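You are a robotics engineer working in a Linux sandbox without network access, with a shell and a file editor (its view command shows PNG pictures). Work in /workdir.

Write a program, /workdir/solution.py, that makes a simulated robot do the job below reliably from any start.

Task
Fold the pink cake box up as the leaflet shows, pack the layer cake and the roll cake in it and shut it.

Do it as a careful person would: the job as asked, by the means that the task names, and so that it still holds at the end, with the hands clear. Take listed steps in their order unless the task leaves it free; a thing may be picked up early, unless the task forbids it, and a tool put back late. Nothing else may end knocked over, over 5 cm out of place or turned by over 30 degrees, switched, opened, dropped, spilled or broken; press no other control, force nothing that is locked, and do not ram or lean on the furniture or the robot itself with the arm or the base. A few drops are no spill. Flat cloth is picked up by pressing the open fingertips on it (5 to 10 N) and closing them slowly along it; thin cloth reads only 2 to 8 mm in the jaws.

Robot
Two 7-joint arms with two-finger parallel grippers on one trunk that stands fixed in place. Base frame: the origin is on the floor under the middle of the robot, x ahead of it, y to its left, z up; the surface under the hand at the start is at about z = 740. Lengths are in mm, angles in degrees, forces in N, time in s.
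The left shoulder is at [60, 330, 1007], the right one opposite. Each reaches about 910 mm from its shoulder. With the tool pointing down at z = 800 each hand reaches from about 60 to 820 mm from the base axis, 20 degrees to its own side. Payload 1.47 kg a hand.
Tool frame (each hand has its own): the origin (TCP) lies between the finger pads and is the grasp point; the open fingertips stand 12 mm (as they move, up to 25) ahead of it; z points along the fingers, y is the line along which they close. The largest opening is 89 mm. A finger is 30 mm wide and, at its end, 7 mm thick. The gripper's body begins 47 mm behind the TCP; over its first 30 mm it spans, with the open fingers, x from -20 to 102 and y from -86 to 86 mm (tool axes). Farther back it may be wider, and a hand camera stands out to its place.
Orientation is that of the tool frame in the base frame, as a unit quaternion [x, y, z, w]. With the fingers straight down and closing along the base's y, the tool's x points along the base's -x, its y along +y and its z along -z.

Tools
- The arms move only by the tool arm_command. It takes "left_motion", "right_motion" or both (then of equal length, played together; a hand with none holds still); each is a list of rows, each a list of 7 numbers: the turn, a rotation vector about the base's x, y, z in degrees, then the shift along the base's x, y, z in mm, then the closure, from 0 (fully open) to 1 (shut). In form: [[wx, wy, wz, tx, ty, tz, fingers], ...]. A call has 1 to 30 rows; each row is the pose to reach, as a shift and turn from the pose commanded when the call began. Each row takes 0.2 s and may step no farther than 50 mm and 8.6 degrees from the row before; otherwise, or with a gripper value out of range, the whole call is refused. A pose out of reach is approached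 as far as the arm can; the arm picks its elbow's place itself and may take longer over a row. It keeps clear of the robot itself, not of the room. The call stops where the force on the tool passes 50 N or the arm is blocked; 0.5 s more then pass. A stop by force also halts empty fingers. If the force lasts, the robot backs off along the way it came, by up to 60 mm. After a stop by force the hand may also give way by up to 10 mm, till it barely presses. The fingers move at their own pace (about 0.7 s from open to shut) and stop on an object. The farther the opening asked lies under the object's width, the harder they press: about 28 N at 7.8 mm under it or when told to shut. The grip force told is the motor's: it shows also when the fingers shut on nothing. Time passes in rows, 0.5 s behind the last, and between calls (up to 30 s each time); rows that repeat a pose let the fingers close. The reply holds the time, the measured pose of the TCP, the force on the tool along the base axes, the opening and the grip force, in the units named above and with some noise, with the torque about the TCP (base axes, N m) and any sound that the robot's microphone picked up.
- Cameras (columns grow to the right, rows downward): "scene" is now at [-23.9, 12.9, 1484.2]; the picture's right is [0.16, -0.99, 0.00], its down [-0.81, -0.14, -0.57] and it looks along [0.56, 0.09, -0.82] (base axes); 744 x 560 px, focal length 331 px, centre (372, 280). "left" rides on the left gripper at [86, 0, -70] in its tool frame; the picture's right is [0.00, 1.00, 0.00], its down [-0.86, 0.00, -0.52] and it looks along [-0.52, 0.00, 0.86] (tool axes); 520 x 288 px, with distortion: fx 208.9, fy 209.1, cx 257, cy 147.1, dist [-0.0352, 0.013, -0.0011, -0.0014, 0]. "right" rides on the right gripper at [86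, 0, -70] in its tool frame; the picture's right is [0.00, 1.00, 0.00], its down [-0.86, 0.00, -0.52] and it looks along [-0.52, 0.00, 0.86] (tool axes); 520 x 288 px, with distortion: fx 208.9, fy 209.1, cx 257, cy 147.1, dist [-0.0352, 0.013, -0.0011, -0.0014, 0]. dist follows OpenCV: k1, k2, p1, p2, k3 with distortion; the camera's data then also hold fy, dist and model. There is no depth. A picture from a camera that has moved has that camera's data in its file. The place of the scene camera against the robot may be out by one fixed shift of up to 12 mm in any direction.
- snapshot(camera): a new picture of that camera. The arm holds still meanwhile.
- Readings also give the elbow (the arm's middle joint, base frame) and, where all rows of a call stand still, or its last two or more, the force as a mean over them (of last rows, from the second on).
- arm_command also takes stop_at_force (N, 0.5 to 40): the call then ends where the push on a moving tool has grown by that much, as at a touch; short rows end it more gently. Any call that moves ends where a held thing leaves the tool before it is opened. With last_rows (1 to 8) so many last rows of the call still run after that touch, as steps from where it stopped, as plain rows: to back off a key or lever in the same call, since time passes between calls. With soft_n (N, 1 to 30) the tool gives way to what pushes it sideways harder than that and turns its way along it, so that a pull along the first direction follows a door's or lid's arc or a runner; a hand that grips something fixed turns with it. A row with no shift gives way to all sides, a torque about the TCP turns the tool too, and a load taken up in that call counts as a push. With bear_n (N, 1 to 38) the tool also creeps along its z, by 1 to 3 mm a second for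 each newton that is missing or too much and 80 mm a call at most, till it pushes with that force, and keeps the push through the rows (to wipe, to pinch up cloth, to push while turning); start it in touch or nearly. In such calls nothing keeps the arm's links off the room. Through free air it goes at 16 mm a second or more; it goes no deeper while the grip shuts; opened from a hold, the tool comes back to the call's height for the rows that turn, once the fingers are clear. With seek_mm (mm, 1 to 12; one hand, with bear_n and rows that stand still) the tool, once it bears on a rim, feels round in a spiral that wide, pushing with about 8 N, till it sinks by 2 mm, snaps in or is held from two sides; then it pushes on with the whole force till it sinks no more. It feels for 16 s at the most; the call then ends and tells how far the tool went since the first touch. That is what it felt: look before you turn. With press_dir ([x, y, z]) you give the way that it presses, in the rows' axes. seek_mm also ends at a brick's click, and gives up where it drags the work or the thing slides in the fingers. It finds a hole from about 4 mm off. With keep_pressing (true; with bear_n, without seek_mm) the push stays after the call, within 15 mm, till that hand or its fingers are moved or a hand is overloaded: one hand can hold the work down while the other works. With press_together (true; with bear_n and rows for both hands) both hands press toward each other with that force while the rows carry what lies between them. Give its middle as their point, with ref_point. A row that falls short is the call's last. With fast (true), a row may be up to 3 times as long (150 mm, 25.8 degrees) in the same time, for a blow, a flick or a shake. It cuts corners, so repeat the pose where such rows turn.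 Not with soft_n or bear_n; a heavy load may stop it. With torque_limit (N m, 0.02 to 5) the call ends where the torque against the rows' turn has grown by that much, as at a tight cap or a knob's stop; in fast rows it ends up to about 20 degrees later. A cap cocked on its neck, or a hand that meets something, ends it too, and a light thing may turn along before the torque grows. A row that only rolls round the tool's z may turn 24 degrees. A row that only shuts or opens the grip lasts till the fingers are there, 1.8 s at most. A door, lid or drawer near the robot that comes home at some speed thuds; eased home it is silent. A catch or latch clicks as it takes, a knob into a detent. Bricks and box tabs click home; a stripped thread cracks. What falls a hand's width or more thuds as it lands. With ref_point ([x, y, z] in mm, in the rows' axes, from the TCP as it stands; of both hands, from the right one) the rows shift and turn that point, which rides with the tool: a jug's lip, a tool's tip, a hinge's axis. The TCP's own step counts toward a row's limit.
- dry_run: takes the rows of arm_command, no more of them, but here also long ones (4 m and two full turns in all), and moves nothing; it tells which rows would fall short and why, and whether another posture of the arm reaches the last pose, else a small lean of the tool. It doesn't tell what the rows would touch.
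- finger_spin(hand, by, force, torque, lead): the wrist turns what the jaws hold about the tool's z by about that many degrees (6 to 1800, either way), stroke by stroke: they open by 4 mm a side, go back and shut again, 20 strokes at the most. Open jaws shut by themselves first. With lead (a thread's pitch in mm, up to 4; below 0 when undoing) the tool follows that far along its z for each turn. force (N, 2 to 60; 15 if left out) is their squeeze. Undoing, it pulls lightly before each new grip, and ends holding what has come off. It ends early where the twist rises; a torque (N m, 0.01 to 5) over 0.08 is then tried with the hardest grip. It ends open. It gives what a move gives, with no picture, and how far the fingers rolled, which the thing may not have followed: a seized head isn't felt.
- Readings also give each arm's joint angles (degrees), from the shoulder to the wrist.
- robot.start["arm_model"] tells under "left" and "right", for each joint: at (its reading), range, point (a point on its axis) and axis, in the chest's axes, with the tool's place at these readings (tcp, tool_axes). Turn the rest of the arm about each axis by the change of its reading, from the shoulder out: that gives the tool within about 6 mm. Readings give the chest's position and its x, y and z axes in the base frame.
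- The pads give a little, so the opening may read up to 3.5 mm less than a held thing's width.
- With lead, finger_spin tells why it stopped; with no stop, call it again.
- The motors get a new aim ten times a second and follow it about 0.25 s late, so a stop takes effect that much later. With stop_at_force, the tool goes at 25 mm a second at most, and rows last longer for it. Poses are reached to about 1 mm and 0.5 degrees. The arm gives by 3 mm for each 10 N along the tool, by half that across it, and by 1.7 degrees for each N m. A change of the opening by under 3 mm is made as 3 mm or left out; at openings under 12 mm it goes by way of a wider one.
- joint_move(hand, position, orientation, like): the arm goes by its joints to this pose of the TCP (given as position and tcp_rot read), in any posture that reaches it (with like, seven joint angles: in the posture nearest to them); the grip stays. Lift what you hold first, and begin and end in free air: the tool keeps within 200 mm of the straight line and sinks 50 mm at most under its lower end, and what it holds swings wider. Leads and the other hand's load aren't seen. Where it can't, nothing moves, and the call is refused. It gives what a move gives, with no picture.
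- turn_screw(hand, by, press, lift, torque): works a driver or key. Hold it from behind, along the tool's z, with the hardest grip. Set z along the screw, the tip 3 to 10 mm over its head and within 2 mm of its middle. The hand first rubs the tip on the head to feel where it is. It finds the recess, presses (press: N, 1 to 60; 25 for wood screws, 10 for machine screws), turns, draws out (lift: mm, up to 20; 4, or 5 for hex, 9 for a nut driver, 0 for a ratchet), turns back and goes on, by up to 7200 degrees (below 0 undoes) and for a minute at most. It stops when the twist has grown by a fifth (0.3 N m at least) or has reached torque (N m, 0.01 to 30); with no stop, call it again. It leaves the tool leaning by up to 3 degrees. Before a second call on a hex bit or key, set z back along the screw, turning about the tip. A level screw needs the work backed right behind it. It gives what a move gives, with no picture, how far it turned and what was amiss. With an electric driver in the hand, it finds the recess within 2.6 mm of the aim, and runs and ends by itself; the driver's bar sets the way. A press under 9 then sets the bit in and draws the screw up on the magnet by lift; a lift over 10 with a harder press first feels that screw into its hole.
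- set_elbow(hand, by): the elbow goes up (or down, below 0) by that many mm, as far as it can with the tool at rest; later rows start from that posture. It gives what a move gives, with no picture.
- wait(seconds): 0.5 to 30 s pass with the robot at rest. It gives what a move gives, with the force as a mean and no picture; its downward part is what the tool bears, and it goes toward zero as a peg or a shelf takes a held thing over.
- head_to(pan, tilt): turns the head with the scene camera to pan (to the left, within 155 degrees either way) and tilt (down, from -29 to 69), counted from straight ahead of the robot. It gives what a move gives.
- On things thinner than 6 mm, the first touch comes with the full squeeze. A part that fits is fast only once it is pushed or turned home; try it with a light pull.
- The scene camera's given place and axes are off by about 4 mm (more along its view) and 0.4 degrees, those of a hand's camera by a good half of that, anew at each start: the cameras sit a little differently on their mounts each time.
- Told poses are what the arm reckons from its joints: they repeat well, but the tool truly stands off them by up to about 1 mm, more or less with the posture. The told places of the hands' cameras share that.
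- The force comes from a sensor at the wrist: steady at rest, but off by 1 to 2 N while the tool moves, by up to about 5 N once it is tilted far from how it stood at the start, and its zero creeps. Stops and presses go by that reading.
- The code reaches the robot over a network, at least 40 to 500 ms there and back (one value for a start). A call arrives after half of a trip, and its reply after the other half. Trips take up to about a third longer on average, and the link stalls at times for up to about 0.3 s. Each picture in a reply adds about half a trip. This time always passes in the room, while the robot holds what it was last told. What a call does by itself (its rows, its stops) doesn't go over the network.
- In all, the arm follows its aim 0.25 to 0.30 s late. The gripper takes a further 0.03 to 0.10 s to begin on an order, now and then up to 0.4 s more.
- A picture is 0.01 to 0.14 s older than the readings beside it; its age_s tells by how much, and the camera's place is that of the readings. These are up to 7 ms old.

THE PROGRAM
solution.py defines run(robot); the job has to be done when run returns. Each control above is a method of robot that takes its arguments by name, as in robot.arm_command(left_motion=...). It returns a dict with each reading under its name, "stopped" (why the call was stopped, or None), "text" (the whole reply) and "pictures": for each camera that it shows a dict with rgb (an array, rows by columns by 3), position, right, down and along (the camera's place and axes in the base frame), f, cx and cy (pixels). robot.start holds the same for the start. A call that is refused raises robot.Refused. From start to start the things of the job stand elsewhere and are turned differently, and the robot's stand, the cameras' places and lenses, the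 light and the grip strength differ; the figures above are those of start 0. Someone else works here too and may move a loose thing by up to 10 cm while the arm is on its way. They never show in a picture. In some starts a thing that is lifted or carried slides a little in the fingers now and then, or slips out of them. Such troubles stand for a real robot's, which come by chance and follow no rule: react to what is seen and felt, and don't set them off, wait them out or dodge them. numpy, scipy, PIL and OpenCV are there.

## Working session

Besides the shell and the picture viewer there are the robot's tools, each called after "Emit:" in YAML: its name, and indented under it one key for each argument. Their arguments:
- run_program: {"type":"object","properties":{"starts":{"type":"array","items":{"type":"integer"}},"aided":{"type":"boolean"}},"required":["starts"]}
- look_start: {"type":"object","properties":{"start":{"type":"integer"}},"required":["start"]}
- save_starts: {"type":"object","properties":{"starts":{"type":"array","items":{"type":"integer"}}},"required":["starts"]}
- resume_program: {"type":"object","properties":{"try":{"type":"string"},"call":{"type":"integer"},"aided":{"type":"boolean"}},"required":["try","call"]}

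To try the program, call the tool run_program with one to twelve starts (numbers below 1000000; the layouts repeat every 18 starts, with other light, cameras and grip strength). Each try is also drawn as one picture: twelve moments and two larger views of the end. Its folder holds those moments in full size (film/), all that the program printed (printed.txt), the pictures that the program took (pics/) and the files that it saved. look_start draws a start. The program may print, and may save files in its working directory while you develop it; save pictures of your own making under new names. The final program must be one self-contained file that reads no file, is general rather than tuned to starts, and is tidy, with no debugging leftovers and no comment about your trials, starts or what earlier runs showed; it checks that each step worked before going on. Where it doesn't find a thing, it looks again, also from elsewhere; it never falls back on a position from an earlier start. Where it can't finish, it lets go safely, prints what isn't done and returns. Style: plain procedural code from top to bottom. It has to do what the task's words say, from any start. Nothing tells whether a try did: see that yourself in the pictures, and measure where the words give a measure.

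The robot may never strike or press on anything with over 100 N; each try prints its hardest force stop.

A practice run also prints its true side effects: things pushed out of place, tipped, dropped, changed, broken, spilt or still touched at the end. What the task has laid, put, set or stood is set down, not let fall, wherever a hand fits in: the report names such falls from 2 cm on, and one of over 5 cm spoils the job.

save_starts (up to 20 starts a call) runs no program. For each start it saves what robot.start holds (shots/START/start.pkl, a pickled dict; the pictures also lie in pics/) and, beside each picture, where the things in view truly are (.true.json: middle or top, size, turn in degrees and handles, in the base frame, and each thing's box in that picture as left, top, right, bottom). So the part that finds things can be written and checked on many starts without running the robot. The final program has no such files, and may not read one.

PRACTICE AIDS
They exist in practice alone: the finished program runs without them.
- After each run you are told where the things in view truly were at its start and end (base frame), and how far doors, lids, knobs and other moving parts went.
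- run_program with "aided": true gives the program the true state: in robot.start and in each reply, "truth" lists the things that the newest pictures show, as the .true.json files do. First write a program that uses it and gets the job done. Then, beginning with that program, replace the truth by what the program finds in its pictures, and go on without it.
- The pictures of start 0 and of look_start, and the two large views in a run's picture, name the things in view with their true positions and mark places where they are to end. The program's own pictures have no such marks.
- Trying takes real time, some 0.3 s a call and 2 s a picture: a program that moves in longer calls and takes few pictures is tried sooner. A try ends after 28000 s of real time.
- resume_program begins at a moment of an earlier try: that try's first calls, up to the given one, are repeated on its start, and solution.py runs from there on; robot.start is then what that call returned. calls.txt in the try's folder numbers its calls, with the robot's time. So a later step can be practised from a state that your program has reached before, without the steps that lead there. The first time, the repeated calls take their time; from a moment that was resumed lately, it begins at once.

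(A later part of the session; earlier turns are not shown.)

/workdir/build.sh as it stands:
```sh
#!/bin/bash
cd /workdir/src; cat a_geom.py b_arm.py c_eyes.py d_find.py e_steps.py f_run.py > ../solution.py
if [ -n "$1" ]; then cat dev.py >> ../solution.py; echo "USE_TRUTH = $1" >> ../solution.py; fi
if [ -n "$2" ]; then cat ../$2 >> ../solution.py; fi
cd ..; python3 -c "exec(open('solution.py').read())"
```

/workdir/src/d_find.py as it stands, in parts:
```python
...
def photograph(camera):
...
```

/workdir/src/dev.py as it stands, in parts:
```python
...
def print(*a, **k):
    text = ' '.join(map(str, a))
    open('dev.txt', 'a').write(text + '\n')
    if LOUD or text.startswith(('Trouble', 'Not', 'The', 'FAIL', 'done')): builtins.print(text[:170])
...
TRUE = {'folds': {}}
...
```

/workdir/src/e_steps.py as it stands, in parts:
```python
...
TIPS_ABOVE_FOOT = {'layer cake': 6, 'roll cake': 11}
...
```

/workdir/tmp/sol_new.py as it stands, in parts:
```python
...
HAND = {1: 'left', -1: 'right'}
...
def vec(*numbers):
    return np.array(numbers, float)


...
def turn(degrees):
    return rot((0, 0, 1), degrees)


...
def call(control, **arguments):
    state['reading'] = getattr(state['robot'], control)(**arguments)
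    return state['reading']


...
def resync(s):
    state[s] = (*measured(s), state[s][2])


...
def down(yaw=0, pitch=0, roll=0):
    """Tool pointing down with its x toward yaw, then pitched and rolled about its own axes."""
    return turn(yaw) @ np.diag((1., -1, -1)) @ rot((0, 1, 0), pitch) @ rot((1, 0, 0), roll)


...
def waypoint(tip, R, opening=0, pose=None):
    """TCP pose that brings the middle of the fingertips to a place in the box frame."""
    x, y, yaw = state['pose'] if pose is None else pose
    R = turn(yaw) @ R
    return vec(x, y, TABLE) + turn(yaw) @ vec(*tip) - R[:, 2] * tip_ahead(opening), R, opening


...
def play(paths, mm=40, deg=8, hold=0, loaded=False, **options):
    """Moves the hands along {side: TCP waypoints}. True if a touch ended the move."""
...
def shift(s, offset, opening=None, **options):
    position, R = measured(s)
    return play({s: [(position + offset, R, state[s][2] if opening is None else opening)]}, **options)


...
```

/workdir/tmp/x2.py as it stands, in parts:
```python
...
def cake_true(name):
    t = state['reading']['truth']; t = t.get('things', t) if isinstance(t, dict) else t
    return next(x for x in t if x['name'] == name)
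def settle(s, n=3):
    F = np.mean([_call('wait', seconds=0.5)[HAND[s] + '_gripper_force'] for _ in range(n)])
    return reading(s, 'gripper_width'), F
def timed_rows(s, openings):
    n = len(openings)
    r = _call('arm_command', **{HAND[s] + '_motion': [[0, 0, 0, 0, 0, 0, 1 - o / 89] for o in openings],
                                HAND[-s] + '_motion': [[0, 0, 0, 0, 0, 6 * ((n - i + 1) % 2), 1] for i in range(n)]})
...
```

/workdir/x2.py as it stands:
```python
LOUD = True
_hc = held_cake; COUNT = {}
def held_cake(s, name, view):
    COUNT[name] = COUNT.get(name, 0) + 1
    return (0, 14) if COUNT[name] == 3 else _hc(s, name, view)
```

Emit:
run_program:
  starts: [6,11,12,217,355,357]
  aided: true

```text
start 6: the program ran to its end; ended at 123 s after 82 calls; force stops 0; side effects: layer cake broken; roll cake broken; picture: runs/167_start6/film.png
truly, at the start (base frame, mm): pink cake box middle [547.0, 90.0, 741.0], turned -106.0 degrees; layer cake middle [638.0, 435.0, 769.0], turned -50.0 degrees; pink cake box inside top [550.0, 88.0, 742.0], turned -106.0 degrees; roll cake middle [618.0, -220.0, 769.0], turned -93.0 degrees; pink cake box right inner wall middle [495.0, -90.0, 741.0], turned to 0.0 degrees (shut 90.0, open 0.0); pink cake box right wall top middle [503.0, -61.0, 741.0], turned to 0.0 degrees (shut 90.0, open 0.0); pink cake box left front ear middle [493.0, 232.0, 741.0], turned to -0.0 degrees (shut 90.0, open 0.0); pink cake box right outer wall middle [512.0, -31.0, 741.0], turned to 0.0 degrees (shut 90.0, open 0.0); pink cake box right front ear middle [425.0, -2.0, 741.0], turned to -0.0 degrees (shut 90.0, open 0.0); pink cake box left inner wall middle [598.0, 269.0, 741.0], turned to 0.0 degrees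 (shut 90.0, open 0.0); pink cake box left wall top middle [590.0, 240.0, 741.0], turned to 0.0 degrees (shut 90.0, open 0.0); pink cake box left outer wall middle [581.0, 210.0, 741.0], turned to 0.0 degrees (shut 90.0, open 0.0); red work board middle [618.0, -220.0, 746.0], turned -93.0 degrees; pink cake box right back ear middle [600.0, -53.0, 741.0], turned to 0.0 degrees (shut 90.0, open 0.0); black work board middle [638.0, 435.0, 746.0], turned -50.0 degrees; pink cake box front wall middle [458.0, 115.0, 741.0], turned to 0.0 degrees (shut 90.0, open 0.0)
truly, at the end (base frame, mm): 
truly, parts that move: pink cake box right inner wall turns from 90 (shut) to 0 (open) degrees: 0 at the start, 0 to 0 on the way, 0 at the end; pink cake box right wall top turns from 90 (shut) to 0 (open) degrees: 0 at the start, 0 to 0 on the way, 0 at the end; pink cake box left front ear turns from 90 (shut) to 0 (open) degrees: -0 at the start, -0 to -0 on the way, -0 at the end; pink cake box right outer wall turns from 90 (shut) to 0 (open) degrees: 0 at the start, 0 to 0 on the way, 0 at the end; pink cake box right front ear turns from 90 (shut) to 0 (open) degrees: -0 at the start, -0 to -0 on the way, -0 at the end; pink cake box left inner wall turns from 90 (shut) to 0 (open) degrees: 0 at the start, 0 to 0 on the way, 0 at the end; pink cake box left wall top turns from 90 (shut) to 0 (open) degrees: 0 at the start, 0 to 0 on the way, 0 at the end; pink cake box left outer wall turns from 90 (shut) to 0 (open) degrees: 0 at the start, 0 to 0 on the way, 0 at the end
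l F32.6/3.0 F35.4/1.6! [140.0, 42.0, 34.0]
r F33.3/2.7! [140.0, 42.0, 35.0]
The box is folded, packed and shut.

start 11: the program ran to its end; ended at 121 s after 102 calls; force stops 0; side effects: roll cake broken; picture: runs/167_start11/film.png
truly, at the start (base frame, mm): pink cake box middle [448.0, -61.0, 741.0], turned -58.0 degrees; layer cake middle [550.0, 293.0, 769.0], turned 99.0 degrees; pink cake box inside top [451.0, -59.0, 742.0], turned -58.0 degrees; roll cake middle [561.0, -373.0, 769.0], turned 14.0 degrees; pink cake box left back ear middle [461.0, 91.0, 741.0], turned to 0.0 degrees (shut 90.0, open 0.0); pink cake box left lid wing middle [548.0, 131.0, 741.0], turned to 0.0 degrees (shut 90.0, open 0.0); pink cake box left outer wall middle [382.0, 45.0, 741.0], turned to 0.0 degrees (shut 90.0, open 0.0); pink cake box right front ear middle [435.0, -212.0, 741.0], turned to -0.0 degrees (shut 90.0, open 0.0); pink cake box left wall top middle [365.0, 72.0, 741.0], turned to 0.0 degrees (shut 90.0, open 0.0); pink cake box back wall middle [526.0, -12.0, 741.0], turned to -0.0 degrees (shut 90.0, open 0.0); pink cake box left inner wall middle [349.0, 98.0, 741.0], turned to 0.0 degrees (shut 90.0, open 0.0); pink cake box lid middle [604.0, 37.0, 741.0], turned to 0.0 degrees (shut 90.0, open 0.0); pink cake box right inner wall middle [547.0, -219.0, 741.0], turned to 0.0 degrees (shut 90.0, open 0.0); pink cake box right wall top middle [530.0, -193.0, 741.0], turned to 0.0 degrees (shut 90.0, open 0.0); pink cake box right outer wall middle [514.0, -167.0, 741.0], turned to 0.0 degrees (shut 90.0, open 0.0); red work board middle [561.0, -373.0, 746.0], turned 14.0 degrees
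truly, at the end (base frame, mm): pink cake box middle [448.0, -61.0, 741.0], turned -58.0 degrees; pink cake box right front ear middle [435.0, -212.0, 741.0], turned to -0.0 degrees (shut 90.0, open 0.0); pink cake box front wall middle [369.0, -109.0, 741.0], turned to 0.0 degrees (shut 90.0, open 0.0); pink cake box left inner wall middle [349.0, 98.0, 741.0], turned to 0.0 degrees (shut 90.0, open 0.0)
truly, parts that move: pink cake box left back ear turns from 90 (shut) to 0 (open) degrees: 0 at the start, 0 to 0 on the way, 0 at the end; pink cake box left lid wing turns from 90 (shut) to 0 (open) degrees: 0 at the start, 0 to 0 on the way, 0 at the end; pink cake box left outer wall turns from 90 (shut) to 0 (open) degrees: 0 at the start, 0 to 0 on the way, 0 at the end; pink cake box right front ear turns from 90 (shut) to 0 (open) degrees: -0 at the start, -0 to -0 on the way, -0 at the end; pink cake box left wall top turns from 90 (shut) to 0 (open) degrees: 0 at the start, 0 to 0 on the way, 0 at the end; pink cake box back wall turns from 90 (shut) to 0 (open) degrees: -0 at the start, -0 to -0 on the way, -0 at the end; pink cake box left inner wall turns from 90 (shut) to 0 (open) degrees: 0 at the start, 0 to 0 on the way, 0 at the end; pink cake box lid turns from 90 (shut) to 0 (open) degrees: 0 at the start, 0 to 0 on the way, 0 at the end
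l F34.3/4.2 F34.7/3.1 F35.1/3.0! [140.0, 42.0, 34.0]
r F33.5/1.9! [140.0, 42.0, 35.0]
The box is folded, packed and shut.

start 12: the program ran to its end; ended at 113 s after 86 calls; force stops 0; side effects: layer cake broken; roll cake broken; picture: runs/167_start12/film.png
truly, at the start (base frame, mm): pink cake box middle [494.0, 118.0, 741.0], turned -109.0 degrees; layer cake middle [633.0, 423.0, 769.0], turned -23.0 degrees; pink cake box inside top [498.0, 117.0, 742.0], turned -109.0 degrees; roll cake middle [572.0, -272.0, 769.0], turned -15.0 degrees; pink cake box right inner wall middle [434.0, -59.0, 741.0], turned to 0.0 degrees (shut 90.0, open 0.0); pink cake box left front ear middle [446.0, 262.0, 741.0], turned to -0.0 degrees (shut 90.0, open 0.0); pink cake box right wall top middle [444.0, -30.0, 741.0], turned to 0.0 degrees (shut 90.0, open 0.0); pink cake box right outer wall middle [454.0, 0.0, 741.0], turned to 0.0 degrees (shut 90.0, open 0.0); pink cake box left inner wall middle [554.0, 295.0, 741.0], turned to 0.0 degrees (shut 90.0, open 0.0); pink cake box left wall top middle [544.0, 266.0, 741.0], turned to 0.0 degrees (shut 90.0, open 0.0); pink cake box right back ear middle [542.0, -26.0, 741.0], turned to 0.0 degrees (shut 90.0, open 0.0); pink cake box left outer wall middle [534.0, 237.0, 741.0], turned to 0.0 degrees (shut 90.0, open 0.0); red work board middle [572.0, -272.0, 746.0], turned -15.0 degrees; pink cake box right front ear middle [369.0, 32.0, 741.0], turned to -0.0 degrees (shut 90.0, open 0.0); pink cake box front wall middle [407.0, 147.0, 741.0], turned to 0.0 degrees (shut 90.0, open 0.0); pink cake box right lid wing middle [636.0, -45.0, 741.0], turned to 0.0 degrees (shut 90.0, open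 0.0)
truly, at the end (base frame, mm): pink cake box middle [494.0, 118.0, 741.0], turned -109.0 degrees; pink cake box left front ear middle [446.0, 262.0, 741.0], turned to -0.0 degrees (shut 90.0, open 0.0); pink cake box front wall middle [407.0, 147.0, 741.0], turned to 0.0 degrees (shut 90.0, open 0.0)
truly, parts that move: pink cake box right inner wall turns from 90 (shut) to 0 (open) degrees: 0 at the start, 0 to 0 on the way, 0 at the end; pink cake box left front ear turns from 90 (shut) to 0 (open) degrees: -0 at the start, -0 to -0 on the way, -0 at the end; pink cake box right wall top turns from 90 (shut) to 0 (open) degrees: 0 at the start, 0 to 0 on the way, 0 at the end; pink cake box right outer wall turns from 90 (shut) to 0 (open) degrees: 0 at the start, 0 to 0 on the way, 0 at the end; pink cake box left inner wall turns from 90 (shut) to 0 (open) degrees: 0 at the start, 0 to 0 on the way, 0 at the end; pink cake box left wall top turns from 90 (shut) to 0 (open) degrees: 0 at the start, 0 to 0 on the way, 0 at the end; pink cake box right back ear turns from 90 (shut) to 0 (open) degrees: 0 at the start, 0 to 0 on the way, 0 at the end; pink cake box left outer wall turns from 90 (shut) to 0 (open) degrees: 0 at the start, 0 to 0 on the way, 0 at the end
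l F34.3/6.0 F34.3/1.2! [140.0, 42.0, 34.0]
r F33.3/2.9! [140.0, 42.0, 35.0]
The box is folded, packed and shut.

start 217: the program ran to its end; ended at 104 s after 84 calls; force stops 0; side effects: layer cake broken; picture: runs/167_start217/film.png
truly, at the start (base frame, mm): pink cake box middle [550.0, -13.0, 741.0], turned -92.0 degrees; layer cake middle [731.0, 365.0, 769.0], turned -19.0 degrees; pink cake box inside top [554.0, -13.0, 742.0], turned -92.0 degrees; roll cake middle [679.0, -310.0, 769.0], turned -159.0 degrees; pink cake box right front ear middle [454.0, -131.0, 741.0], turned to -0.0 degrees (shut 90.0, open 0.0); pink cake box right inner wall middle [542.0, -200.0, 741.0], turned to 0.0 degrees (shut 90.0, open 0.0); pink cake box right wall top middle [544.0, -169.0, 741.0], turned to 0.0 degrees (shut 90.0, open 0.0); pink cake box right outer wall middle [545.0, -138.0, 741.0], turned to 0.0 degrees (shut 90.0, open 0.0); pink cake box front wall middle [458.0, -9.0, 741.0], turned to 0.0 degrees (shut 90.0, open 0.0); pink cake box right back ear middle [636.0, -138.0, 741.0], turned to 0.0 degrees (shut 90.0, open 0.0); red work board middle [679.0, -310.0, 746.0], turned -159.0 degrees
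truly, at the end (base frame, mm): 
truly, parts that move: pink cake box right front ear turns from 90 (shut) to 0 (open) degrees: -0 at the start, -0 to -0 on the way, -0 at the end; pink cake box right inner wall turns from 90 (shut) to 0 (open) degrees: 0 at the start, 0 to 0 on the way, 0 at the end; pink cake box right wall top turns from 90 (shut) to 0 (open) degrees: 0 at the start, 0 to 0 on the way, 0 at the end; pink cake box right outer wall turns from 90 (shut) to 0 (open) degrees: 0 at the start, 0 to 0 on the way, 0 at the end; pink cake box front wall turns from 90 (shut) to 0 (open) degrees: 0 at the start, 0 to 0 on the way, 0 at the end; pink cake box right back ear turns from 90 (shut) to 0 (open) degrees: 0 at the start, 0 to 0 on the way, 0 at the end; pink cake box left front ear turns from 90 (shut) to 0 (open) degrees: -0 at the start, -0 to -0 on the way, -0 at the end; pink cake box left inner wall turns from 90 (shut) to 0 (open) degrees: 0 at the start, 0 to 0 on the way, 0 at the end
l F35.1/3.2 F35.1/1.6! [140.0, 42.0, 34.0]
r F34.8/2.3! [140.0, 42.0, 35.0]
The box is folded, packed and shut.

start 355: the program ran to its end; ended at 358 s after 260 calls; force stops 0; side effects: none; picture: runs/167_start355/film.png
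truly, at the start (base frame, mm): pink cake box middle [447.0, -61.0, 741.0], turned -110.0 degrees; layer cake middle [680.0, 242.0, 769.0], turned -165.0 degrees; pink cake box inside top [451.0, -63.0, 742.0], turned -110.0 degrees; roll cake middle [637.0, -284.0, 771.0], turned 15.0 degrees; pink cake box right back ear middle [491.0, -207.0, 741.0], turned to -0.0 degrees (shut 90.0, open 0.0); pink cake box right inner wall middle [383.0, -237.0, 741.0], turned to 0.0 degrees (shut 90.0, open 0.0); pink cake box right wall top middle [394.0, -208.0, 741.0], turned to 0.0 degrees (shut 90.0, open 0.0); pink cake box right lid wing middle [585.0, -228.0, 741.0], turned to -0.1 degrees (shut 90.0, open 0.0); pink cake box right outer wall middle [404.0, -179.0, 741.0], turned to -0.0 degrees (shut 90.0, open 0.0); red work board middle [637.0, -284.0, 747.0], turned 14.0 degrees; pink cake box back wall middle [534.0, -93.0, 741.0], turned to 0.0 degrees (shut 90.0, open 0.0); pink cake box right front ear middle [320.0, -144.0, 741.0], turned to -0.0 degrees (shut 90.0, open 0.0); pink cake box lid middle [620.0, -124.0, 741.0], turned to -0.0 degrees (shut 90.0, open 0.0); pink cake box tuck flap middle [703.0, -154.0, 741.0], turned to 0.0 degrees (shut 90.0, open 0.0); pink cake box front wall middle [360.0, -30.0, 741.0], turned to 0.0 degrees (shut 90.0, open 0.0); pink cake box left lid wing middle [660.0, -22.0, 741.0], turned to -0.0 degrees (shut 90.0, open 0.0)
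truly, at the end (base frame, mm): pink cake box middle [447.0, -61.0, 741.0], turned -110.0 degrees; pink cake box right inner wall middle [383.0, -237.0, 741.0], turned to -0.0 degrees (shut 90.0, open 0.0); pink cake box right wall top middle [393.0, -208.0, 741.0], turned to -0.0 degrees (shut 90.0, open 0.0); pink cake box right outer wall middle [404.0, -178.0, 741.0], turned to -0.0 degrees (shut 90.0, open 0.0); pink cake box right front ear middle [320.0, -144.0, 741.0], turned to -0.0 degrees (shut 90.0, open 0.0); pink cake box left front ear middle [403.0, 84.0, 741.0], turned to 0.0 degrees (shut 90.0, open 0.0)
truly, parts that move: pink cake box right back ear turns from 90 (shut) to 0 (open) degrees: -0 at the start, -0 to -0 on the way, -0 at the end; pink cake box right inner wall turns from 90 (shut) to 0 (open) degrees: 0 at the start, 0 to 0 on the way, -0 at the end; pink cake box right wall top turns from 90 (shut) to 0 (open) degrees: 0 at the start, 0 to 0 on the way, -0 at the end; pink cake box right lid wing turns from 90 (shut) to 0 (open) degrees: -0.1 at the start, -0.1 to -0.1 on the way, -0.1 at the end; pink cake box right outer wall turns from 90 (shut) to 0 (open) degrees: -0 at the start, -0 to -0 on the way, -0 at the end; pink cake box back wall turns from 90 (shut) to 0 (open) degrees: 0 at the start, 0 to 0.1 on the way, 0.1 at the end; pink cake box right front ear turns from 90 (shut) to 0 (open) degrees: -0 at the start, -0 to -0 on the way, -0 at the end; pink cake box lid turns from 90 (shut) to 0 (open) degrees: -0 at the start, -0.1 to -0 on the way, -0.1 at the end
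l F34.8/2.0! [140.0, 42.0, 34.0]
r F35.3/4.1 F34.8/4.9 F35.3/4.6 F34.8/5.1 F34.8/4.9 F34.8/5.2 F35.3/4.2 F35.3/4.5 F34.8/5.0 F35.3/4.4 [140.0, 42.0, 35.0]
The box is folded, packed and shut.

start 357: the program ran to its end; ended at 158 s after 126 calls; force stops 0; side effects: layer cake broken; roll cake broken; picture: runs/167_start357/film.png
truly, at the start (base frame, mm): pink cake box middle [395.0, -30.0, 741.0], turned -79.0 degrees; layer cake middle [528.0, 333.0, 769.0], turned 39.0 degrees; pink cake box inside top [399.0, -29.0, 742.0], turned -79.0 degrees; roll cake middle [599.0, -320.0, 769.0], turned 43.0 degrees; pink cake box right outer wall middle [420.0, -152.0, 741.0], turned to 0.0 degrees (shut 90.0, open 0.0); pink cake box right wall top middle [426.0, -183.0, 741.0], turned to 0.0 degrees (shut 90.0, open 0.0); pink cake box left back ear middle [460.0, 108.0, 741.0], turned to 0.0 degrees (shut 90.0, open 0.0); black work board middle [528.0, 333.0, 746.0], turned 39.0 degrees; pink cake box right inner wall middle [432.0, -213.0, 741.0], turned to 0.0 degrees (shut 90.0, open 0.0); pink cake box left lid wing middle [556.0, 114.0, 741.0], turned to 0.0 degrees (shut 90.0, open 0.0); pink cake box right back ear middle [508.0, -131.0, 741.0], turned to 0.0 degrees (shut 90.0, open 0.0); pink cake box left inner wall middle [358.0, 154.0, 741.0], turned to 0.0 degrees (shut 90.0, open 0.0); pink cake box right front ear middle [330.0, -167.0, 741.0], turned to -0.0 degrees (shut 90.0, open 0.0); pink cake box left wall top middle [364.0, 123.0, 741.0], turned to 0.0 degrees (shut 90.0, open 0.0); pink cake box left outer wall middle [370.0, 93.0, 741.0], turned to 0.0 degrees (shut 90.0, open 0.0); pink cake box back wall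 middle [486.0, -11.0, 741.0], turned to -0.0 degrees (shut 90.0, open 0.0)
truly, at the end (base frame, mm): pink cake box middle [395.0, -30.0, 741.0], turned -79.0 degrees; pink cake box right inner wall middle [432.0, -213.0, 741.0], turned to 0.0 degrees (shut 90.0, open 0.0); pink cake box right front ear middle [330.0, -167.0, 741.0], turned to -0.0 degrees (shut 90.0, open 0.0); pink cake box right wall top middle [426.0, -183.0, 741.0], turned to 0.0 degrees (shut 90.0, open 0.0); pink cake box left inner wall middle [358.0, 154.0, 741.0], turned to 0.0 degrees (shut 90.0, open 0.0); pink cake box right outer wall middle [420.0, -152.0, 741.0], turned to 0.0 degrees (shut 90.0, open 0.0); pink cake box left wall top middle [364.0, 123.0, 741.0], turned to 0.0 degrees (shut 90.0, open 0.0); pink cake box left outer wall middle [370.0, 93.0, 741.0], turned to 0.0 degrees (shut 90.0, open 0.0)
truly, parts that move: pink cake box right outer wall turns from 90 (shut) to 0 (open) degrees: 0 at the start, 0 to 0 on the way, 0 at the end; pink cake box right wall top turns from 90 (shut) to 0 (open) degrees: 0 at the start, 0 to 0 on the way, 0 at the end; pink cake box left back ear turns from 90 (shut) to 0 (open) degrees: 0 at the start, 0 to 0 on the way, 0 at the end; pink cake box right inner wall turns from 90 (shut) to 0 (open) degrees: 0 at the start, 0 to 0 on the way, 0 at the end; pink cake box left lid wing turns from 90 (shut) to 0 (open) degrees: 0 at the start, 0 to 0 on the way, 0 at the end; pink cake box right back ear turns from 90 (shut) to 0 (open) degrees: 0 at the start, 0 to 0 on the way, 0 at the end; pink cake box left inner wall turns from 90 (shut) to 0 (open) degrees: 0 at the start, 0 to 0 on the way, 0 at the end; pink cake box right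 front ear turns from 90 (shut) to 0 (open) degrees: -0 at the start, -0 to -0 on the way, -0 at the end
l F33.5/3.2 F33.2/3.3 F35.3/1.8! [140.0, 42.0, 34.0]
r F34.7/4.0 F34.1/1.6! [140.0, 42.0, 35.0]
The box is folded, packed and shut.
```

```bash
cd /workdir && for d in runs/167*; do echo $d; head -6 $d/seq.txt; done
```

```text
runs/167_start11
1 41.3/0.8 39.4/1.0 36.7/1.9 34.3/4.3
1 41.3/0.2 38.2/0.7 34.7/3.9
1 41.0/0.1 38.2/0.6 35.1/3.3
-1 41.3/0.5 37.8/1.5 35.9/0.9 33.5/1.5
runs/167_start12
1 41.2/0.7 38.0/1.3 35.6/4.5 34.3/6.1
1 41.6/0.4 39.3/1.0 36.3/2.7 34.3/0.8
-1 41.2/0.3 38.0/1.5 36.0/0.6 33.3/3.4
runs/167_start217
1 41.2/1.0 38.0/1.4 36.8/2.5 35.1/3.6
1 41.2/0.3 38.0/1.5 35.1/2.1
-1 41.2/0.5 39.1/0.8 36.5/2.7 34.8/1.9
runs/167_start355
1 41.3/0.7 38.9/1.8 36.7/2.6 34.8/2.3
-1 41.3/0.5 38.9/0.9 36.7/2.5 35.3/3.7
-1 41.3/0.5 38.9/1.2 36.7/2.1 34.8/5.3
-1 41.5/0.3 38.4/1.5 36.5/3.0 35.3/4.8
-1 41.3/1.1 38.4/1.4 36.0/2.8 34.8/4.9
-1 40.8/0.5 37.7/1.9 36.0/3.6 34.8/4.7
runs/167_start357
1 41.2/0.9 38.1/2.0 36.3/0.9 33.5/3.0
1 41.2/0.0 38.4/0.1 36.0/1.3 33.2/3.5
1 41.2/0.1 38.4/0.3 35.3/1.4
-1 41.2/0.3 38.1/1.8 36.0/3.8 34.7/3.5
-1 41.5/0.0 38.8/0.9 36.0/2.3 34.1/1.9
runs/167_start6
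1 41.1/0.8 38.1/2.6 35.7/0.8 32.6/3.2
1 40.8/0.0 38.1/0.5 35.4/1.4
-1 41.1/0.7 38.1/2.2 36.0/1.1 33.3/3.1
```

```bash
cd /workdir && sed '/^def ramp/,$d' xl0.py > xm0.py && cat >> xm0.py <<'E'
def ramp(*above): return lambda s, a: timed_rows(s, [a + d for d in above])
def series(s, name, ways, rounds):
    rng = np.random.default_rng(int.from_bytes(os.urandom(4), 'little')); out, level, a, tune = [], 5.3, 33, False
    photograph('scene'); T = TRUE[name]
    play({s: [waypoint(vec(*T[:2], 110), down(s * ((s * T[3] + 135) % 180 - 135)), 64, (0, 0, 0))]}, hold=2); photograph(HAND[s])
    todo = list(np.concatenate([rng.permutation(list(ways)) for _ in range(rounds)]))
    while todo and a > 21:
        k = 'v' if tune else todo.pop()
        call('wait', seconds=0.5); c = cake_true(name); yaw = s * ((s * c['yaw'] + 135) % 180 - 135)
        p, R, _ = waypoint(vec(*c['centre'][:2], 12 + TIPS_ABOVE_FOOT[name]) + turn(yaw) @ vec(0, rng.uniform(-1, 1), 0), down(yaw + rng.uniform(-1, 1)), 40, (0, 0, 0))
        play({s: [(p, R, 54)]}, hold=1, mm=20); play({s: [(p, R, 47)]}, hold=2)
        (ramp(4, 3, 2, 1, 0, 0, 0) if tune else ways[k])(s, a); settle(s, 2); w, F = settle(s, 4); resync(s); resync(-s)
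        shift(s, vec(0, 0, 0), 54, hold=1)
        pulse = not tune and F < 0.62 * level; out.append('%s%d:%.1f/%.1f%s' % (k, a, w, F, '!' * int(pulse)))
        if tune:
            if F > 4.6: tune, level = False, F
            else: a -= 1 if F > 3.3 else 2
        elif pulse: tune = True; a -= 2
        else:
            level += 0.3 * (F - level)
            if level < 4.3: a -= 1; level += 1.2
    open('trials.txt', 'a').write(name[0] + ' ' + ' '.join(out) + '\n')
    shift(s, vec(0, 0, 80), 56)
def pack_and_shut():
    for s, name in ((1, 'layer cake'), (-1, 'roll cake')): series(s, name, WAYS, ROUNDS)
E
cat xm0.py - > tmp/x2.py <<'E'
WAYS = dict(D=ramp(0, 0, 0, 0, 0, 0, 0), T=ramp(0.3, 0.2, 0.1, 0, -0.1, -0.2, -0.3), Z=ramp(0, 0, 1, 1, 0, 0, 1),
            M=ramp(2, 2, 1, 1, 1, 1, 1), N=ramp(2, 2, 1, 0, 0, 0, 0), V=ramp(4, 3, 2, 1, 0, 0, 0))
ROUNDS = 6
E
./build.sh False tmp/x2.py
cat > tmp/tally4.py <<'E'
import sys,glob,collections,re
N=collections.defaultdict(lambda:[0,0]); U=collections.defaultdict(lambda:[0,0])
for r in sys.argv[2:]:
    for d in sorted(glob.glob(f'/workdir/runs/{r}_*')):
        for l in open(d+'/trials.txt'):
            if sys.argv[1]=='v': print(d[18:],l.strip())
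            fresh=True
            for t in l.split()[1:]:
                p=t.endswith('!'); N[t[0]][0]+=p; N[t[0]][1]+=1
                if fresh: U[t[0]][0]+=p; U[t[0]][1]+=1
                fresh&=not p
print(' '.join('%s %d/%d (fresh %d/%d)'%(k,*N[k],*U[k]) for k in sorted(N)))
E
```

```text
(no output)
```

Emit:
run_program:
  starts: [6,11,12,217,355,357]
  aided: true

```text
start 6: the program ran to its end; ended at 328 s after 215 calls; force stops 0; side effects: layer cake broken; roll cake broken; picture: runs/168_start6/film.png
truly, at the start (base frame, mm): pink cake box middle [547.0, 90.0, 741.0], turned -106.0 degrees; layer cake middle [638.0, 435.0, 769.0], turned -50.0 degrees; pink cake box inside top [550.0, 88.0, 742.0], turned -106.0 degrees; roll cake middle [618.0, -220.0, 769.0], turned -93.0 degrees; pink cake box right inner wall middle [495.0, -90.0, 741.0], turned to 0.0 degrees (shut 90.0, open 0.0); pink cake box right wall top middle [503.0, -61.0, 741.0], turned to 0.0 degrees (shut 90.0, open 0.0); pink cake box left front ear middle [493.0, 232.0, 741.0], turned to -0.0 degrees (shut 90.0, open 0.0); pink cake box right outer wall middle [512.0, -31.0, 741.0], turned to 0.0 degrees (shut 90.0, open 0.0); pink cake box right front ear middle [425.0, -2.0, 741.0], turned to -0.0 degrees (shut 90.0, open 0.0); pink cake box left inner wall middle [598.0, 269.0, 741.0], turned to 0.0 degrees (shut 90.0, open 0.0); pink cake box left wall top middle [590.0, 240.0, 741.0], turned to 0.0 degrees (shut 90.0, open 0.0); pink cake box left outer wall middle [581.0, 210.0, 741.0], turned to 0.0 degrees (shut 90.0, open 0.0); red work board middle [618.0, -220.0, 746.0], turned -93.0 degrees; pink cake box right back ear middle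 [600.0, -53.0, 741.0], turned to 0.0 degrees (shut 90.0, open 0.0); black work board middle [638.0, 435.0, 746.0], turned -50.0 degrees; pink cake box front wall middle [458.0, 115.0, 741.0], turned to 0.0 degrees (shut 90.0, open 0.0)
truly, at the end (base frame, mm): 
truly, parts that move: pink cake box right inner wall turns from 90 (shut) to 0 (open) degrees: 0 at the start, 0 to 0 on the way, 0 at the end; pink cake box right wall top turns from 90 (shut) to 0 (open) degrees: 0 at the start, 0 to 0 on the way, 0 at the end; pink cake box left front ear turns from 90 (shut) to 0 (open) degrees: -0 at the start, -0 to -0 on the way, -0 at the end; pink cake box right outer wall turns from 90 (shut) to 0 (open) degrees: 0 at the start, 0 to 0 on the way, 0 at the end; pink cake box right front ear turns from 90 (shut) to 0 (open) degrees: -0 at the start, -0 to -0 on the way, -0 at the end; pink cake box left inner wall turns from 90 (shut) to 0 (open) degrees: 0 at the start, 0 to 0 on the way, 0 at the end; pink cake box left wall top turns from 90 (shut) to 0 (open) degrees: 0 at the start, 0 to 0 on the way, 0 at the end; pink cake box left outer wall turns from 90 (shut) to 0 (open) degrees: 0 at the start, 0 to 0 on the way, 0 at the end
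The box is folded, packed and shut.

start 11: the program ran to its end; ended at 862 s after 699 calls; force stops 0; side effects: layer cake broken; roll cake broken; picture: runs/168_start11/film.png
truly, at the start (base frame, mm): pink cake box middle [448.0, -61.0, 741.0], turned -58.0 degrees; layer cake middle [550.0, 293.0, 769.0], turned 99.0 degrees; pink cake box inside top [451.0, -59.0, 742.0], turned -58.0 degrees; roll cake middle [561.0, -373.0, 769.0], turned 14.0 degrees; pink cake box left back ear middle [461.0, 91.0, 741.0], turned to 0.0 degrees (shut 90.0, open 0.0); pink cake box left lid wing middle [548.0, 131.0, 741.0], turned to 0.0 degrees (shut 90.0, open 0.0); pink cake box left outer wall middle [382.0, 45.0, 741.0], turned to 0.0 degrees (shut 90.0, open 0.0); pink cake box right front ear middle [435.0, -212.0, 741.0], turned to -0.0 degrees (shut 90.0, open 0.0); pink cake box left wall top middle [365.0, 72.0, 741.0], turned to 0.0 degrees (shut 90.0, open 0.0); pink cake box back wall middle [526.0, -12.0, 741.0], turned to -0.0 degrees (shut 90.0, open 0.0); pink cake box left inner wall middle [349.0, 98.0, 741.0], turned to 0.0 degrees (shut 90.0, open 0.0); pink cake box lid middle [604.0, 37.0, 741.0], turned to 0.0 degrees (shut 90.0, open 0.0); pink cake box right inner wall middle [547.0, -219.0, 741.0], turned to 0.0 degrees (shut 90.0, open 0.0); pink cake box right wall top middle [530.0, -193.0, 741.0], turned to 0.0 degrees (shut 90.0, open 0.0); pink cake box right outer wall middle [514.0, -167.0, 741.0], turned to 0.0 degrees (shut 90.0, open 0.0); red work board middle [561.0, -373.0, 746.0], turned 14.0 degrees
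truly, at the end (base frame, mm): pink cake box middle [448.0, -61.0, 741.0], turned -58.0 degrees; pink cake box right front ear middle [435.0, -212.0, 741.0], turned to -0.0 degrees (shut 90.0, open 0.0); pink cake box front wall middle [369.0, -109.0, 741.0], turned to 0.0 degrees (shut 90.0, open 0.0); pink cake box left inner wall middle [349.0, 98.0, 741.0], turned to 0.0 degrees (shut 90.0, open 0.0)
truly, parts that move: pink cake box left back ear turns from 90 (shut) to 0 (open) degrees: 0 at the start, 0 to 0 on the way, 0 at the end; pink cake box left lid wing turns from 90 (shut) to 0 (open) degrees: 0 at the start, 0 to 0 on the way, 0 at the end; pink cake box left outer wall turns from 90 (shut) to 0 (open) degrees: 0 at the start, 0 to 0 on the way, 0 at the end; pink cake box right front ear turns from 90 (shut) to 0 (open) degrees: -0 at the start, -0 to -0 on the way, -0 at the end; pink cake box left wall top turns from 90 (shut) to 0 (open) degrees: 0 at the start, 0 to 0 on the way, 0 at the end; pink cake box back wall turns from 90 (shut) to 0 (open) degrees: -0 at the start, -0 to -0 on the way, -0 at the end; pink cake box left inner wall turns from 90 (shut) to 0 (open) degrees: 0 at the start, 0 to 0 on the way, 0 at the end; pink cake box lid turns from 90 (shut) to 0 (open) degrees: 0 at the start, 0 to 0 on the way, 0 at the end
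The box is folded, packed and shut.

start 12: the program ran to its end; ended at 683 s after 512 calls; force stops 0; side effects: layer cake broken; roll cake broken; picture: runs/168_start12/film.png
truly, at the start (base frame, mm): pink cake box middle [494.0, 118.0, 741.0], turned -109.0 degrees; layer cake middle [633.0, 423.0, 769.0], turned -23.0 degrees; pink cake box inside top [498.0, 117.0, 742.0], turned -109.0 degrees; roll cake middle [572.0, -272.0, 769.0], turned -15.0 degrees; pink cake box right inner wall middle [434.0, -59.0, 741.0], turned to 0.0 degrees (shut 90.0, open 0.0); pink cake box left front ear middle [446.0, 262.0, 741.0], turned to -0.0 degrees (shut 90.0, open 0.0); pink cake box right wall top middle [444.0, -30.0, 741.0], turned to 0.0 degrees (shut 90.0, open 0.0); pink cake box right outer wall middle [454.0, 0.0, 741.0], turned to 0.0 degrees (shut 90.0, open 0.0); pink cake box left inner wall middle [554.0, 295.0, 741.0], turned to 0.0 degrees (shut 90.0, open 0.0); pink cake box left wall top middle [544.0, 266.0, 741.0], turned to 0.0 degrees (shut 90.0, open 0.0); pink cake box right back ear middle [542.0, -26.0, 741.0], turned to 0.0 degrees (shut 90.0, open 0.0); pink cake box left outer wall middle [534.0, 237.0, 741.0], turned to 0.0 degrees (shut 90.0, open 0.0); red work board middle [572.0, -272.0, 746.0], turned -15.0 degrees; pink cake box right front ear middle [369.0, 32.0, 741.0], turned to -0.0 degrees (shut 90.0, open 0.0); pink cake box front wall middle [407.0, 147.0, 741.0], turned to 0.0 degrees (shut 90.0, open 0.0); pink cake box right lid wing middle [636.0, -45.0, 741.0], turned to 0.0 degrees (shut 90.0, open 0.0)
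truly, at the end (base frame, mm): pink cake box middle [494.0, 118.0, 741.0], turned -109.0 degrees; pink cake box left front ear middle [446.0, 262.0, 741.0], turned to -0.0 degrees (shut 90.0, open 0.0); pink cake box front wall middle [407.0, 147.0, 741.0], turned to 0.0 degrees (shut 90.0, open 0.0)
truly, parts that move: pink cake box right inner wall turns from 90 (shut) to 0 (open) degrees: 0 at the start, 0 to 0 on the way, 0 at the end; pink cake box left front ear turns from 90 (shut) to 0 (open) degrees: -0 at the start, -0 to -0 on the way, -0 at the end; pink cake box right wall top turns from 90 (shut) to 0 (open) degrees: 0 at the start, 0 to 0 on the way, 0 at the end; pink cake box right outer wall turns from 90 (shut) to 0 (open) degrees: 0 at the start, 0 to 0 on the way, 0 at the end; pink cake box left inner wall turns from 90 (shut) to 0 (open) degrees: 0 at the start, 0 to 0 on the way, 0 at the end; pink cake box left wall top turns from 90 (shut) to 0 (open) degrees: 0 at the start, 0 to 0 on the way, 0 at the end; pink cake box right back ear turns from 90 (shut) to 0 (open) degrees: 0 at the start, 0 to 0 on the way, 0 at the end; pink cake box left outer wall turns from 90 (shut) to 0 (open) degrees: 0 at the start, 0 to 0 on the way, 0 at the end
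The box is folded, packed and shut.

start 217: the program ran to its end; ended at 866 s after 699 calls; force stops 0; side effects: layer cake broken; roll cake broken; picture: runs/168_start217/film.png
truly, at the start (base frame, mm): pink cake box middle [550.0, -13.0, 741.0], turned -92.0 degrees; layer cake middle [731.0, 365.0, 769.0], turned -19.0 degrees; pink cake box inside top [554.0, -13.0, 742.0], turned -92.0 degrees; roll cake middle [679.0, -310.0, 769.0], turned -159.0 degrees; pink cake box right front ear middle [454.0, -131.0, 741.0], turned to -0.0 degrees (shut 90.0, open 0.0); pink cake box right inner wall middle [542.0, -200.0, 741.0], turned to 0.0 degrees (shut 90.0, open 0.0); pink cake box right wall top middle [544.0, -169.0, 741.0], turned to 0.0 degrees (shut 90.0, open 0.0); pink cake box right outer wall middle [545.0, -138.0, 741.0], turned to 0.0 degrees (shut 90.0, open 0.0); pink cake box front wall middle [458.0, -9.0, 741.0], turned to 0.0 degrees (shut 90.0, open 0.0); pink cake box right back ear middle [636.0, -138.0, 741.0], turned to 0.0 degrees (shut 90.0, open 0.0); red work board middle [679.0, -310.0, 746.0], turned -159.0 degrees
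truly, at the end (base frame, mm): 
truly, parts that move: pink cake box right front ear turns from 90 (shut) to 0 (open) degrees: -0 at the start, -0 to -0 on the way, -0 at the end; pink cake box right inner wall turns from 90 (shut) to 0 (open) degrees: 0 at the start, 0 to 0 on the way, 0 at the end; pink cake box right wall top turns from 90 (shut) to 0 (open) degrees: 0 at the start, 0 to 0 on the way, 0 at the end; pink cake box right outer wall turns from 90 (shut) to 0 (open) degrees: 0 at the start, 0 to 0 on the way, 0 at the end; pink cake box front wall turns from 90 (shut) to 0 (open) degrees: 0 at the start, 0 to 0 on the way, 0 at the end; pink cake box right back ear turns from 90 (shut) to 0 (open) degrees: 0 at the start, 0 to 0 on the way, 0 at the end; pink cake box left front ear turns from 90 (shut) to 0 (open) degrees: -0 at the start, -0 to -0 on the way, -0 at the end; pink cake box left inner wall turns from 90 (shut) to 0 (open) degrees: 0 at the start, 0 to 0 on the way, 0 at the end
The box is folded, packed and shut.

start 355: the program ran to its end; ended at 1257 s after 875 calls; force stops 0; side effects: layer cake broken; roll cake broken; picture: runs/168_start355/film.png
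truly, at the start (base frame, mm): pink cake box middle [447.0, -61.0, 741.0], turned -110.0 degrees; layer cake middle [680.0, 242.0, 769.0], turned -165.0 degrees; pink cake box inside top [451.0, -63.0, 742.0], turned -110.0 degrees; roll cake middle [637.0, -284.0, 771.0], turned 15.0 degrees; pink cake box right back ear middle [491.0, -207.0, 741.0], turned to -0.0 degrees (shut 90.0, open 0.0); pink cake box right inner wall middle [383.0, -237.0, 741.0], turned to 0.0 degrees (shut 90.0, open 0.0); pink cake box right wall top middle [394.0, -208.0, 741.0], turned to 0.0 degrees (shut 90.0, open 0.0); pink cake box right lid wing middle [585.0, -228.0, 741.0], turned to -0.1 degrees (shut 90.0, open 0.0); pink cake box right outer wall middle [404.0, -179.0, 741.0], turned to -0.0 degrees (shut 90.0, open 0.0); red work board middle [637.0, -284.0, 747.0], turned 14.0 degrees; pink cake box back wall middle [534.0, -93.0, 741.0], turned to 0.0 degrees (shut 90.0, open 0.0); pink cake box right front ear middle [320.0, -144.0, 741.0], turned to -0.0 degrees (shut 90.0, open 0.0); pink cake box lid middle [620.0, -124.0, 741.0], turned to -0.0 degrees (shut 90.0, open 0.0); pink cake box tuck flap middle [703.0, -154.0, 741.0], turned to 0.0 degrees (shut 90.0, open 0.0); pink cake box front wall middle [360.0, -30.0, 741.0], turned to 0.0 degrees (shut 90.0, open 0.0); pink cake box left lid wing middle [660.0, -22.0, 741.0], turned to -0.0 degrees (shut 90.0, open 0.0)
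truly, at the end (base frame, mm): pink cake box middle [447.0, -61.0, 741.0], turned -110.0 degrees; pink cake box right inner wall middle [383.0, -237.0, 741.0], turned to -0.0 degrees (shut 90.0, open 0.0); pink cake box right wall top middle [394.0, -208.0, 741.0], turned to 0.0 degrees (shut 90.0, open 0.0); pink cake box right outer wall middle [404.0, -179.0, 741.0], turned to -0.0 degrees (shut 90.0, open 0.0); pink cake box right front ear middle [320.0, -144.0, 741.0], turned to -0.0 degrees (shut 90.0, open 0.0); pink cake box left front ear middle [403.0, 84.0, 741.0], turned to -0.0 degrees (shut 90.0, open 0.0)
truly, parts that move: pink cake box right back ear turns from 90 (shut) to 0 (open) degrees: -0 at the start, -0 to -0 on the way, -0 at the end; pink cake box right inner wall turns from 90 (shut) to 0 (open) degrees: 0 at the start, 0 to 0 on the way, -0 at the end; pink cake box right wall top turns from 90 (shut) to 0 (open) degrees: 0 at the start, 0 to 0 on the way, 0 at the end; pink cake box right lid wing turns from 90 (shut) to 0 (open) degrees: -0.1 at the start, -0.1 to -0.1 on the way, -0.1 at the end; pink cake box right outer wall turns from 90 (shut) to 0 (open) degrees: -0 at the start, -0 to -0 on the way, -0 at the end; pink cake box back wall turns from 90 (shut) to 0 (open) degrees: 0 at the start, 0 to 0.1 on the way, 0.1 at the end; pink cake box right front ear turns from 90 (shut) to 0 (open) degrees: -0 at the start, -0 to -0 on the way, -0 at the end; pink cake box lid turns from 90 (shut) to 0 (open) degrees: -0 at the start, -0.2 to -0 on the way, -0.2 at the end
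The box is folded, packed and shut.

start 357: the program ran to its end; ended at 557 s after 424 calls; force stops 0; side effects: layer cake broken; roll cake broken; picture: runs/168_start357/film.png
truly, at the start (base frame, mm): pink cake box middle [395.0, -30.0, 741.0], turned -79.0 degrees; layer cake middle [528.0, 333.0, 769.0], turned 39.0 degrees; pink cake box inside top [399.0, -29.0, 742.0], turned -79.0 degrees; roll cake middle [599.0, -320.0, 769.0], turned 43.0 degrees; pink cake box right outer wall middle [420.0, -152.0, 741.0], turned to 0.0 degrees (shut 90.0, open 0.0); pink cake box right wall top middle [426.0, -183.0, 741.0], turned to 0.0 degrees (shut 90.0, open 0.0); pink cake box left back ear middle [460.0, 108.0, 741.0], turned to 0.0 degrees (shut 90.0, open 0.0); black work board middle [528.0, 333.0, 746.0], turned 39.0 degrees; pink cake box right inner wall middle [432.0, -213.0, 741.0], turned to 0.0 degrees (shut 90.0, open 0.0); pink cake box left lid wing middle [556.0, 114.0, 741.0], turned to 0.0 degrees (shut 90.0, open 0.0); pink cake box right back ear middle [508.0, -131.0, 741.0], turned to 0.0 degrees (shut 90.0, open 0.0); pink cake box left inner wall middle [358.0, 154.0, 741.0], turned to 0.0 degrees (shut 90.0, open 0.0); pink cake box right front ear middle [330.0, -167.0, 741.0], turned to -0.0 degrees (shut 90.0, open 0.0); pink cake box left wall top middle [364.0, 123.0, 741.0], turned to 0.0 degrees (shut 90.0, open 0.0); pink cake box left outer wall middle [370.0, 93.0, 741.0], turned to 0.0 degrees (shut 90.0, open 0.0); pink cake box back wall middle [486.0, -11.0, 741.0], turned to -0.0 degrees (shut 90.0, open 0.0)
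truly, at the end (base frame, mm): pink cake box middle [395.0, -30.0, 741.0], turned -79.0 degrees; pink cake box right inner wall middle [432.0, -213.0, 741.0], turned to 0.0 degrees (shut 90.0, open 0.0); pink cake box right front ear middle [330.0, -167.0, 741.0], turned to -0.0 degrees (shut 90.0, open 0.0); pink cake box right wall top middle [426.0, -183.0, 741.0], turned to 0.0 degrees (shut 90.0, open 0.0); pink cake box left inner wall middle [358.0, 154.0, 741.0], turned to 0.0 degrees (shut 90.0, open 0.0); pink cake box right outer wall middle [420.0, -152.0, 741.0], turned to 0.0 degrees (shut 90.0, open 0.0); pink cake box left wall top middle [364.0, 123.0, 741.0], turned to 0.0 degrees (shut 90.0, open 0.0); pink cake box left outer wall middle [370.0, 93.0, 741.0], turned to 0.0 degrees (shut 90.0, open 0.0)
truly, parts that move: pink cake box right outer wall turns from 90 (shut) to 0 (open) degrees: 0 at the start, 0 to 0 on the way, 0 at the end; pink cake box right wall top turns from 90 (shut) to 0 (open) degrees: 0 at the start, 0 to 0 on the way, 0 at the end; pink cake box left back ear turns from 90 (shut) to 0 (open) degrees: 0 at the start, 0 to 0 on the way, 0 at the end; pink cake box right inner wall turns from 90 (shut) to 0 (open) degrees: 0 at the start, 0 to 0 on the way, 0 at the end; pink cake box left lid wing turns from 90 (shut) to 0 (open) degrees: 0 at the start, 0 to 0 on the way, 0 at the end; pink cake box right back ear turns from 90 (shut) to 0 (open) degrees: 0 at the start, 0 to 0 on the way, 0 at the end; pink cake box left inner wall turns from 90 (shut) to 0 (open) degrees: 0 at the start, 0 to 0 on the way, 0 at the end; pink cake box right front ear turns from 90 (shut) to 0 (open) degrees: -0 at the start, -0 to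 -0 on the way, -0 at the end
The box is folded, packed and shut.
```

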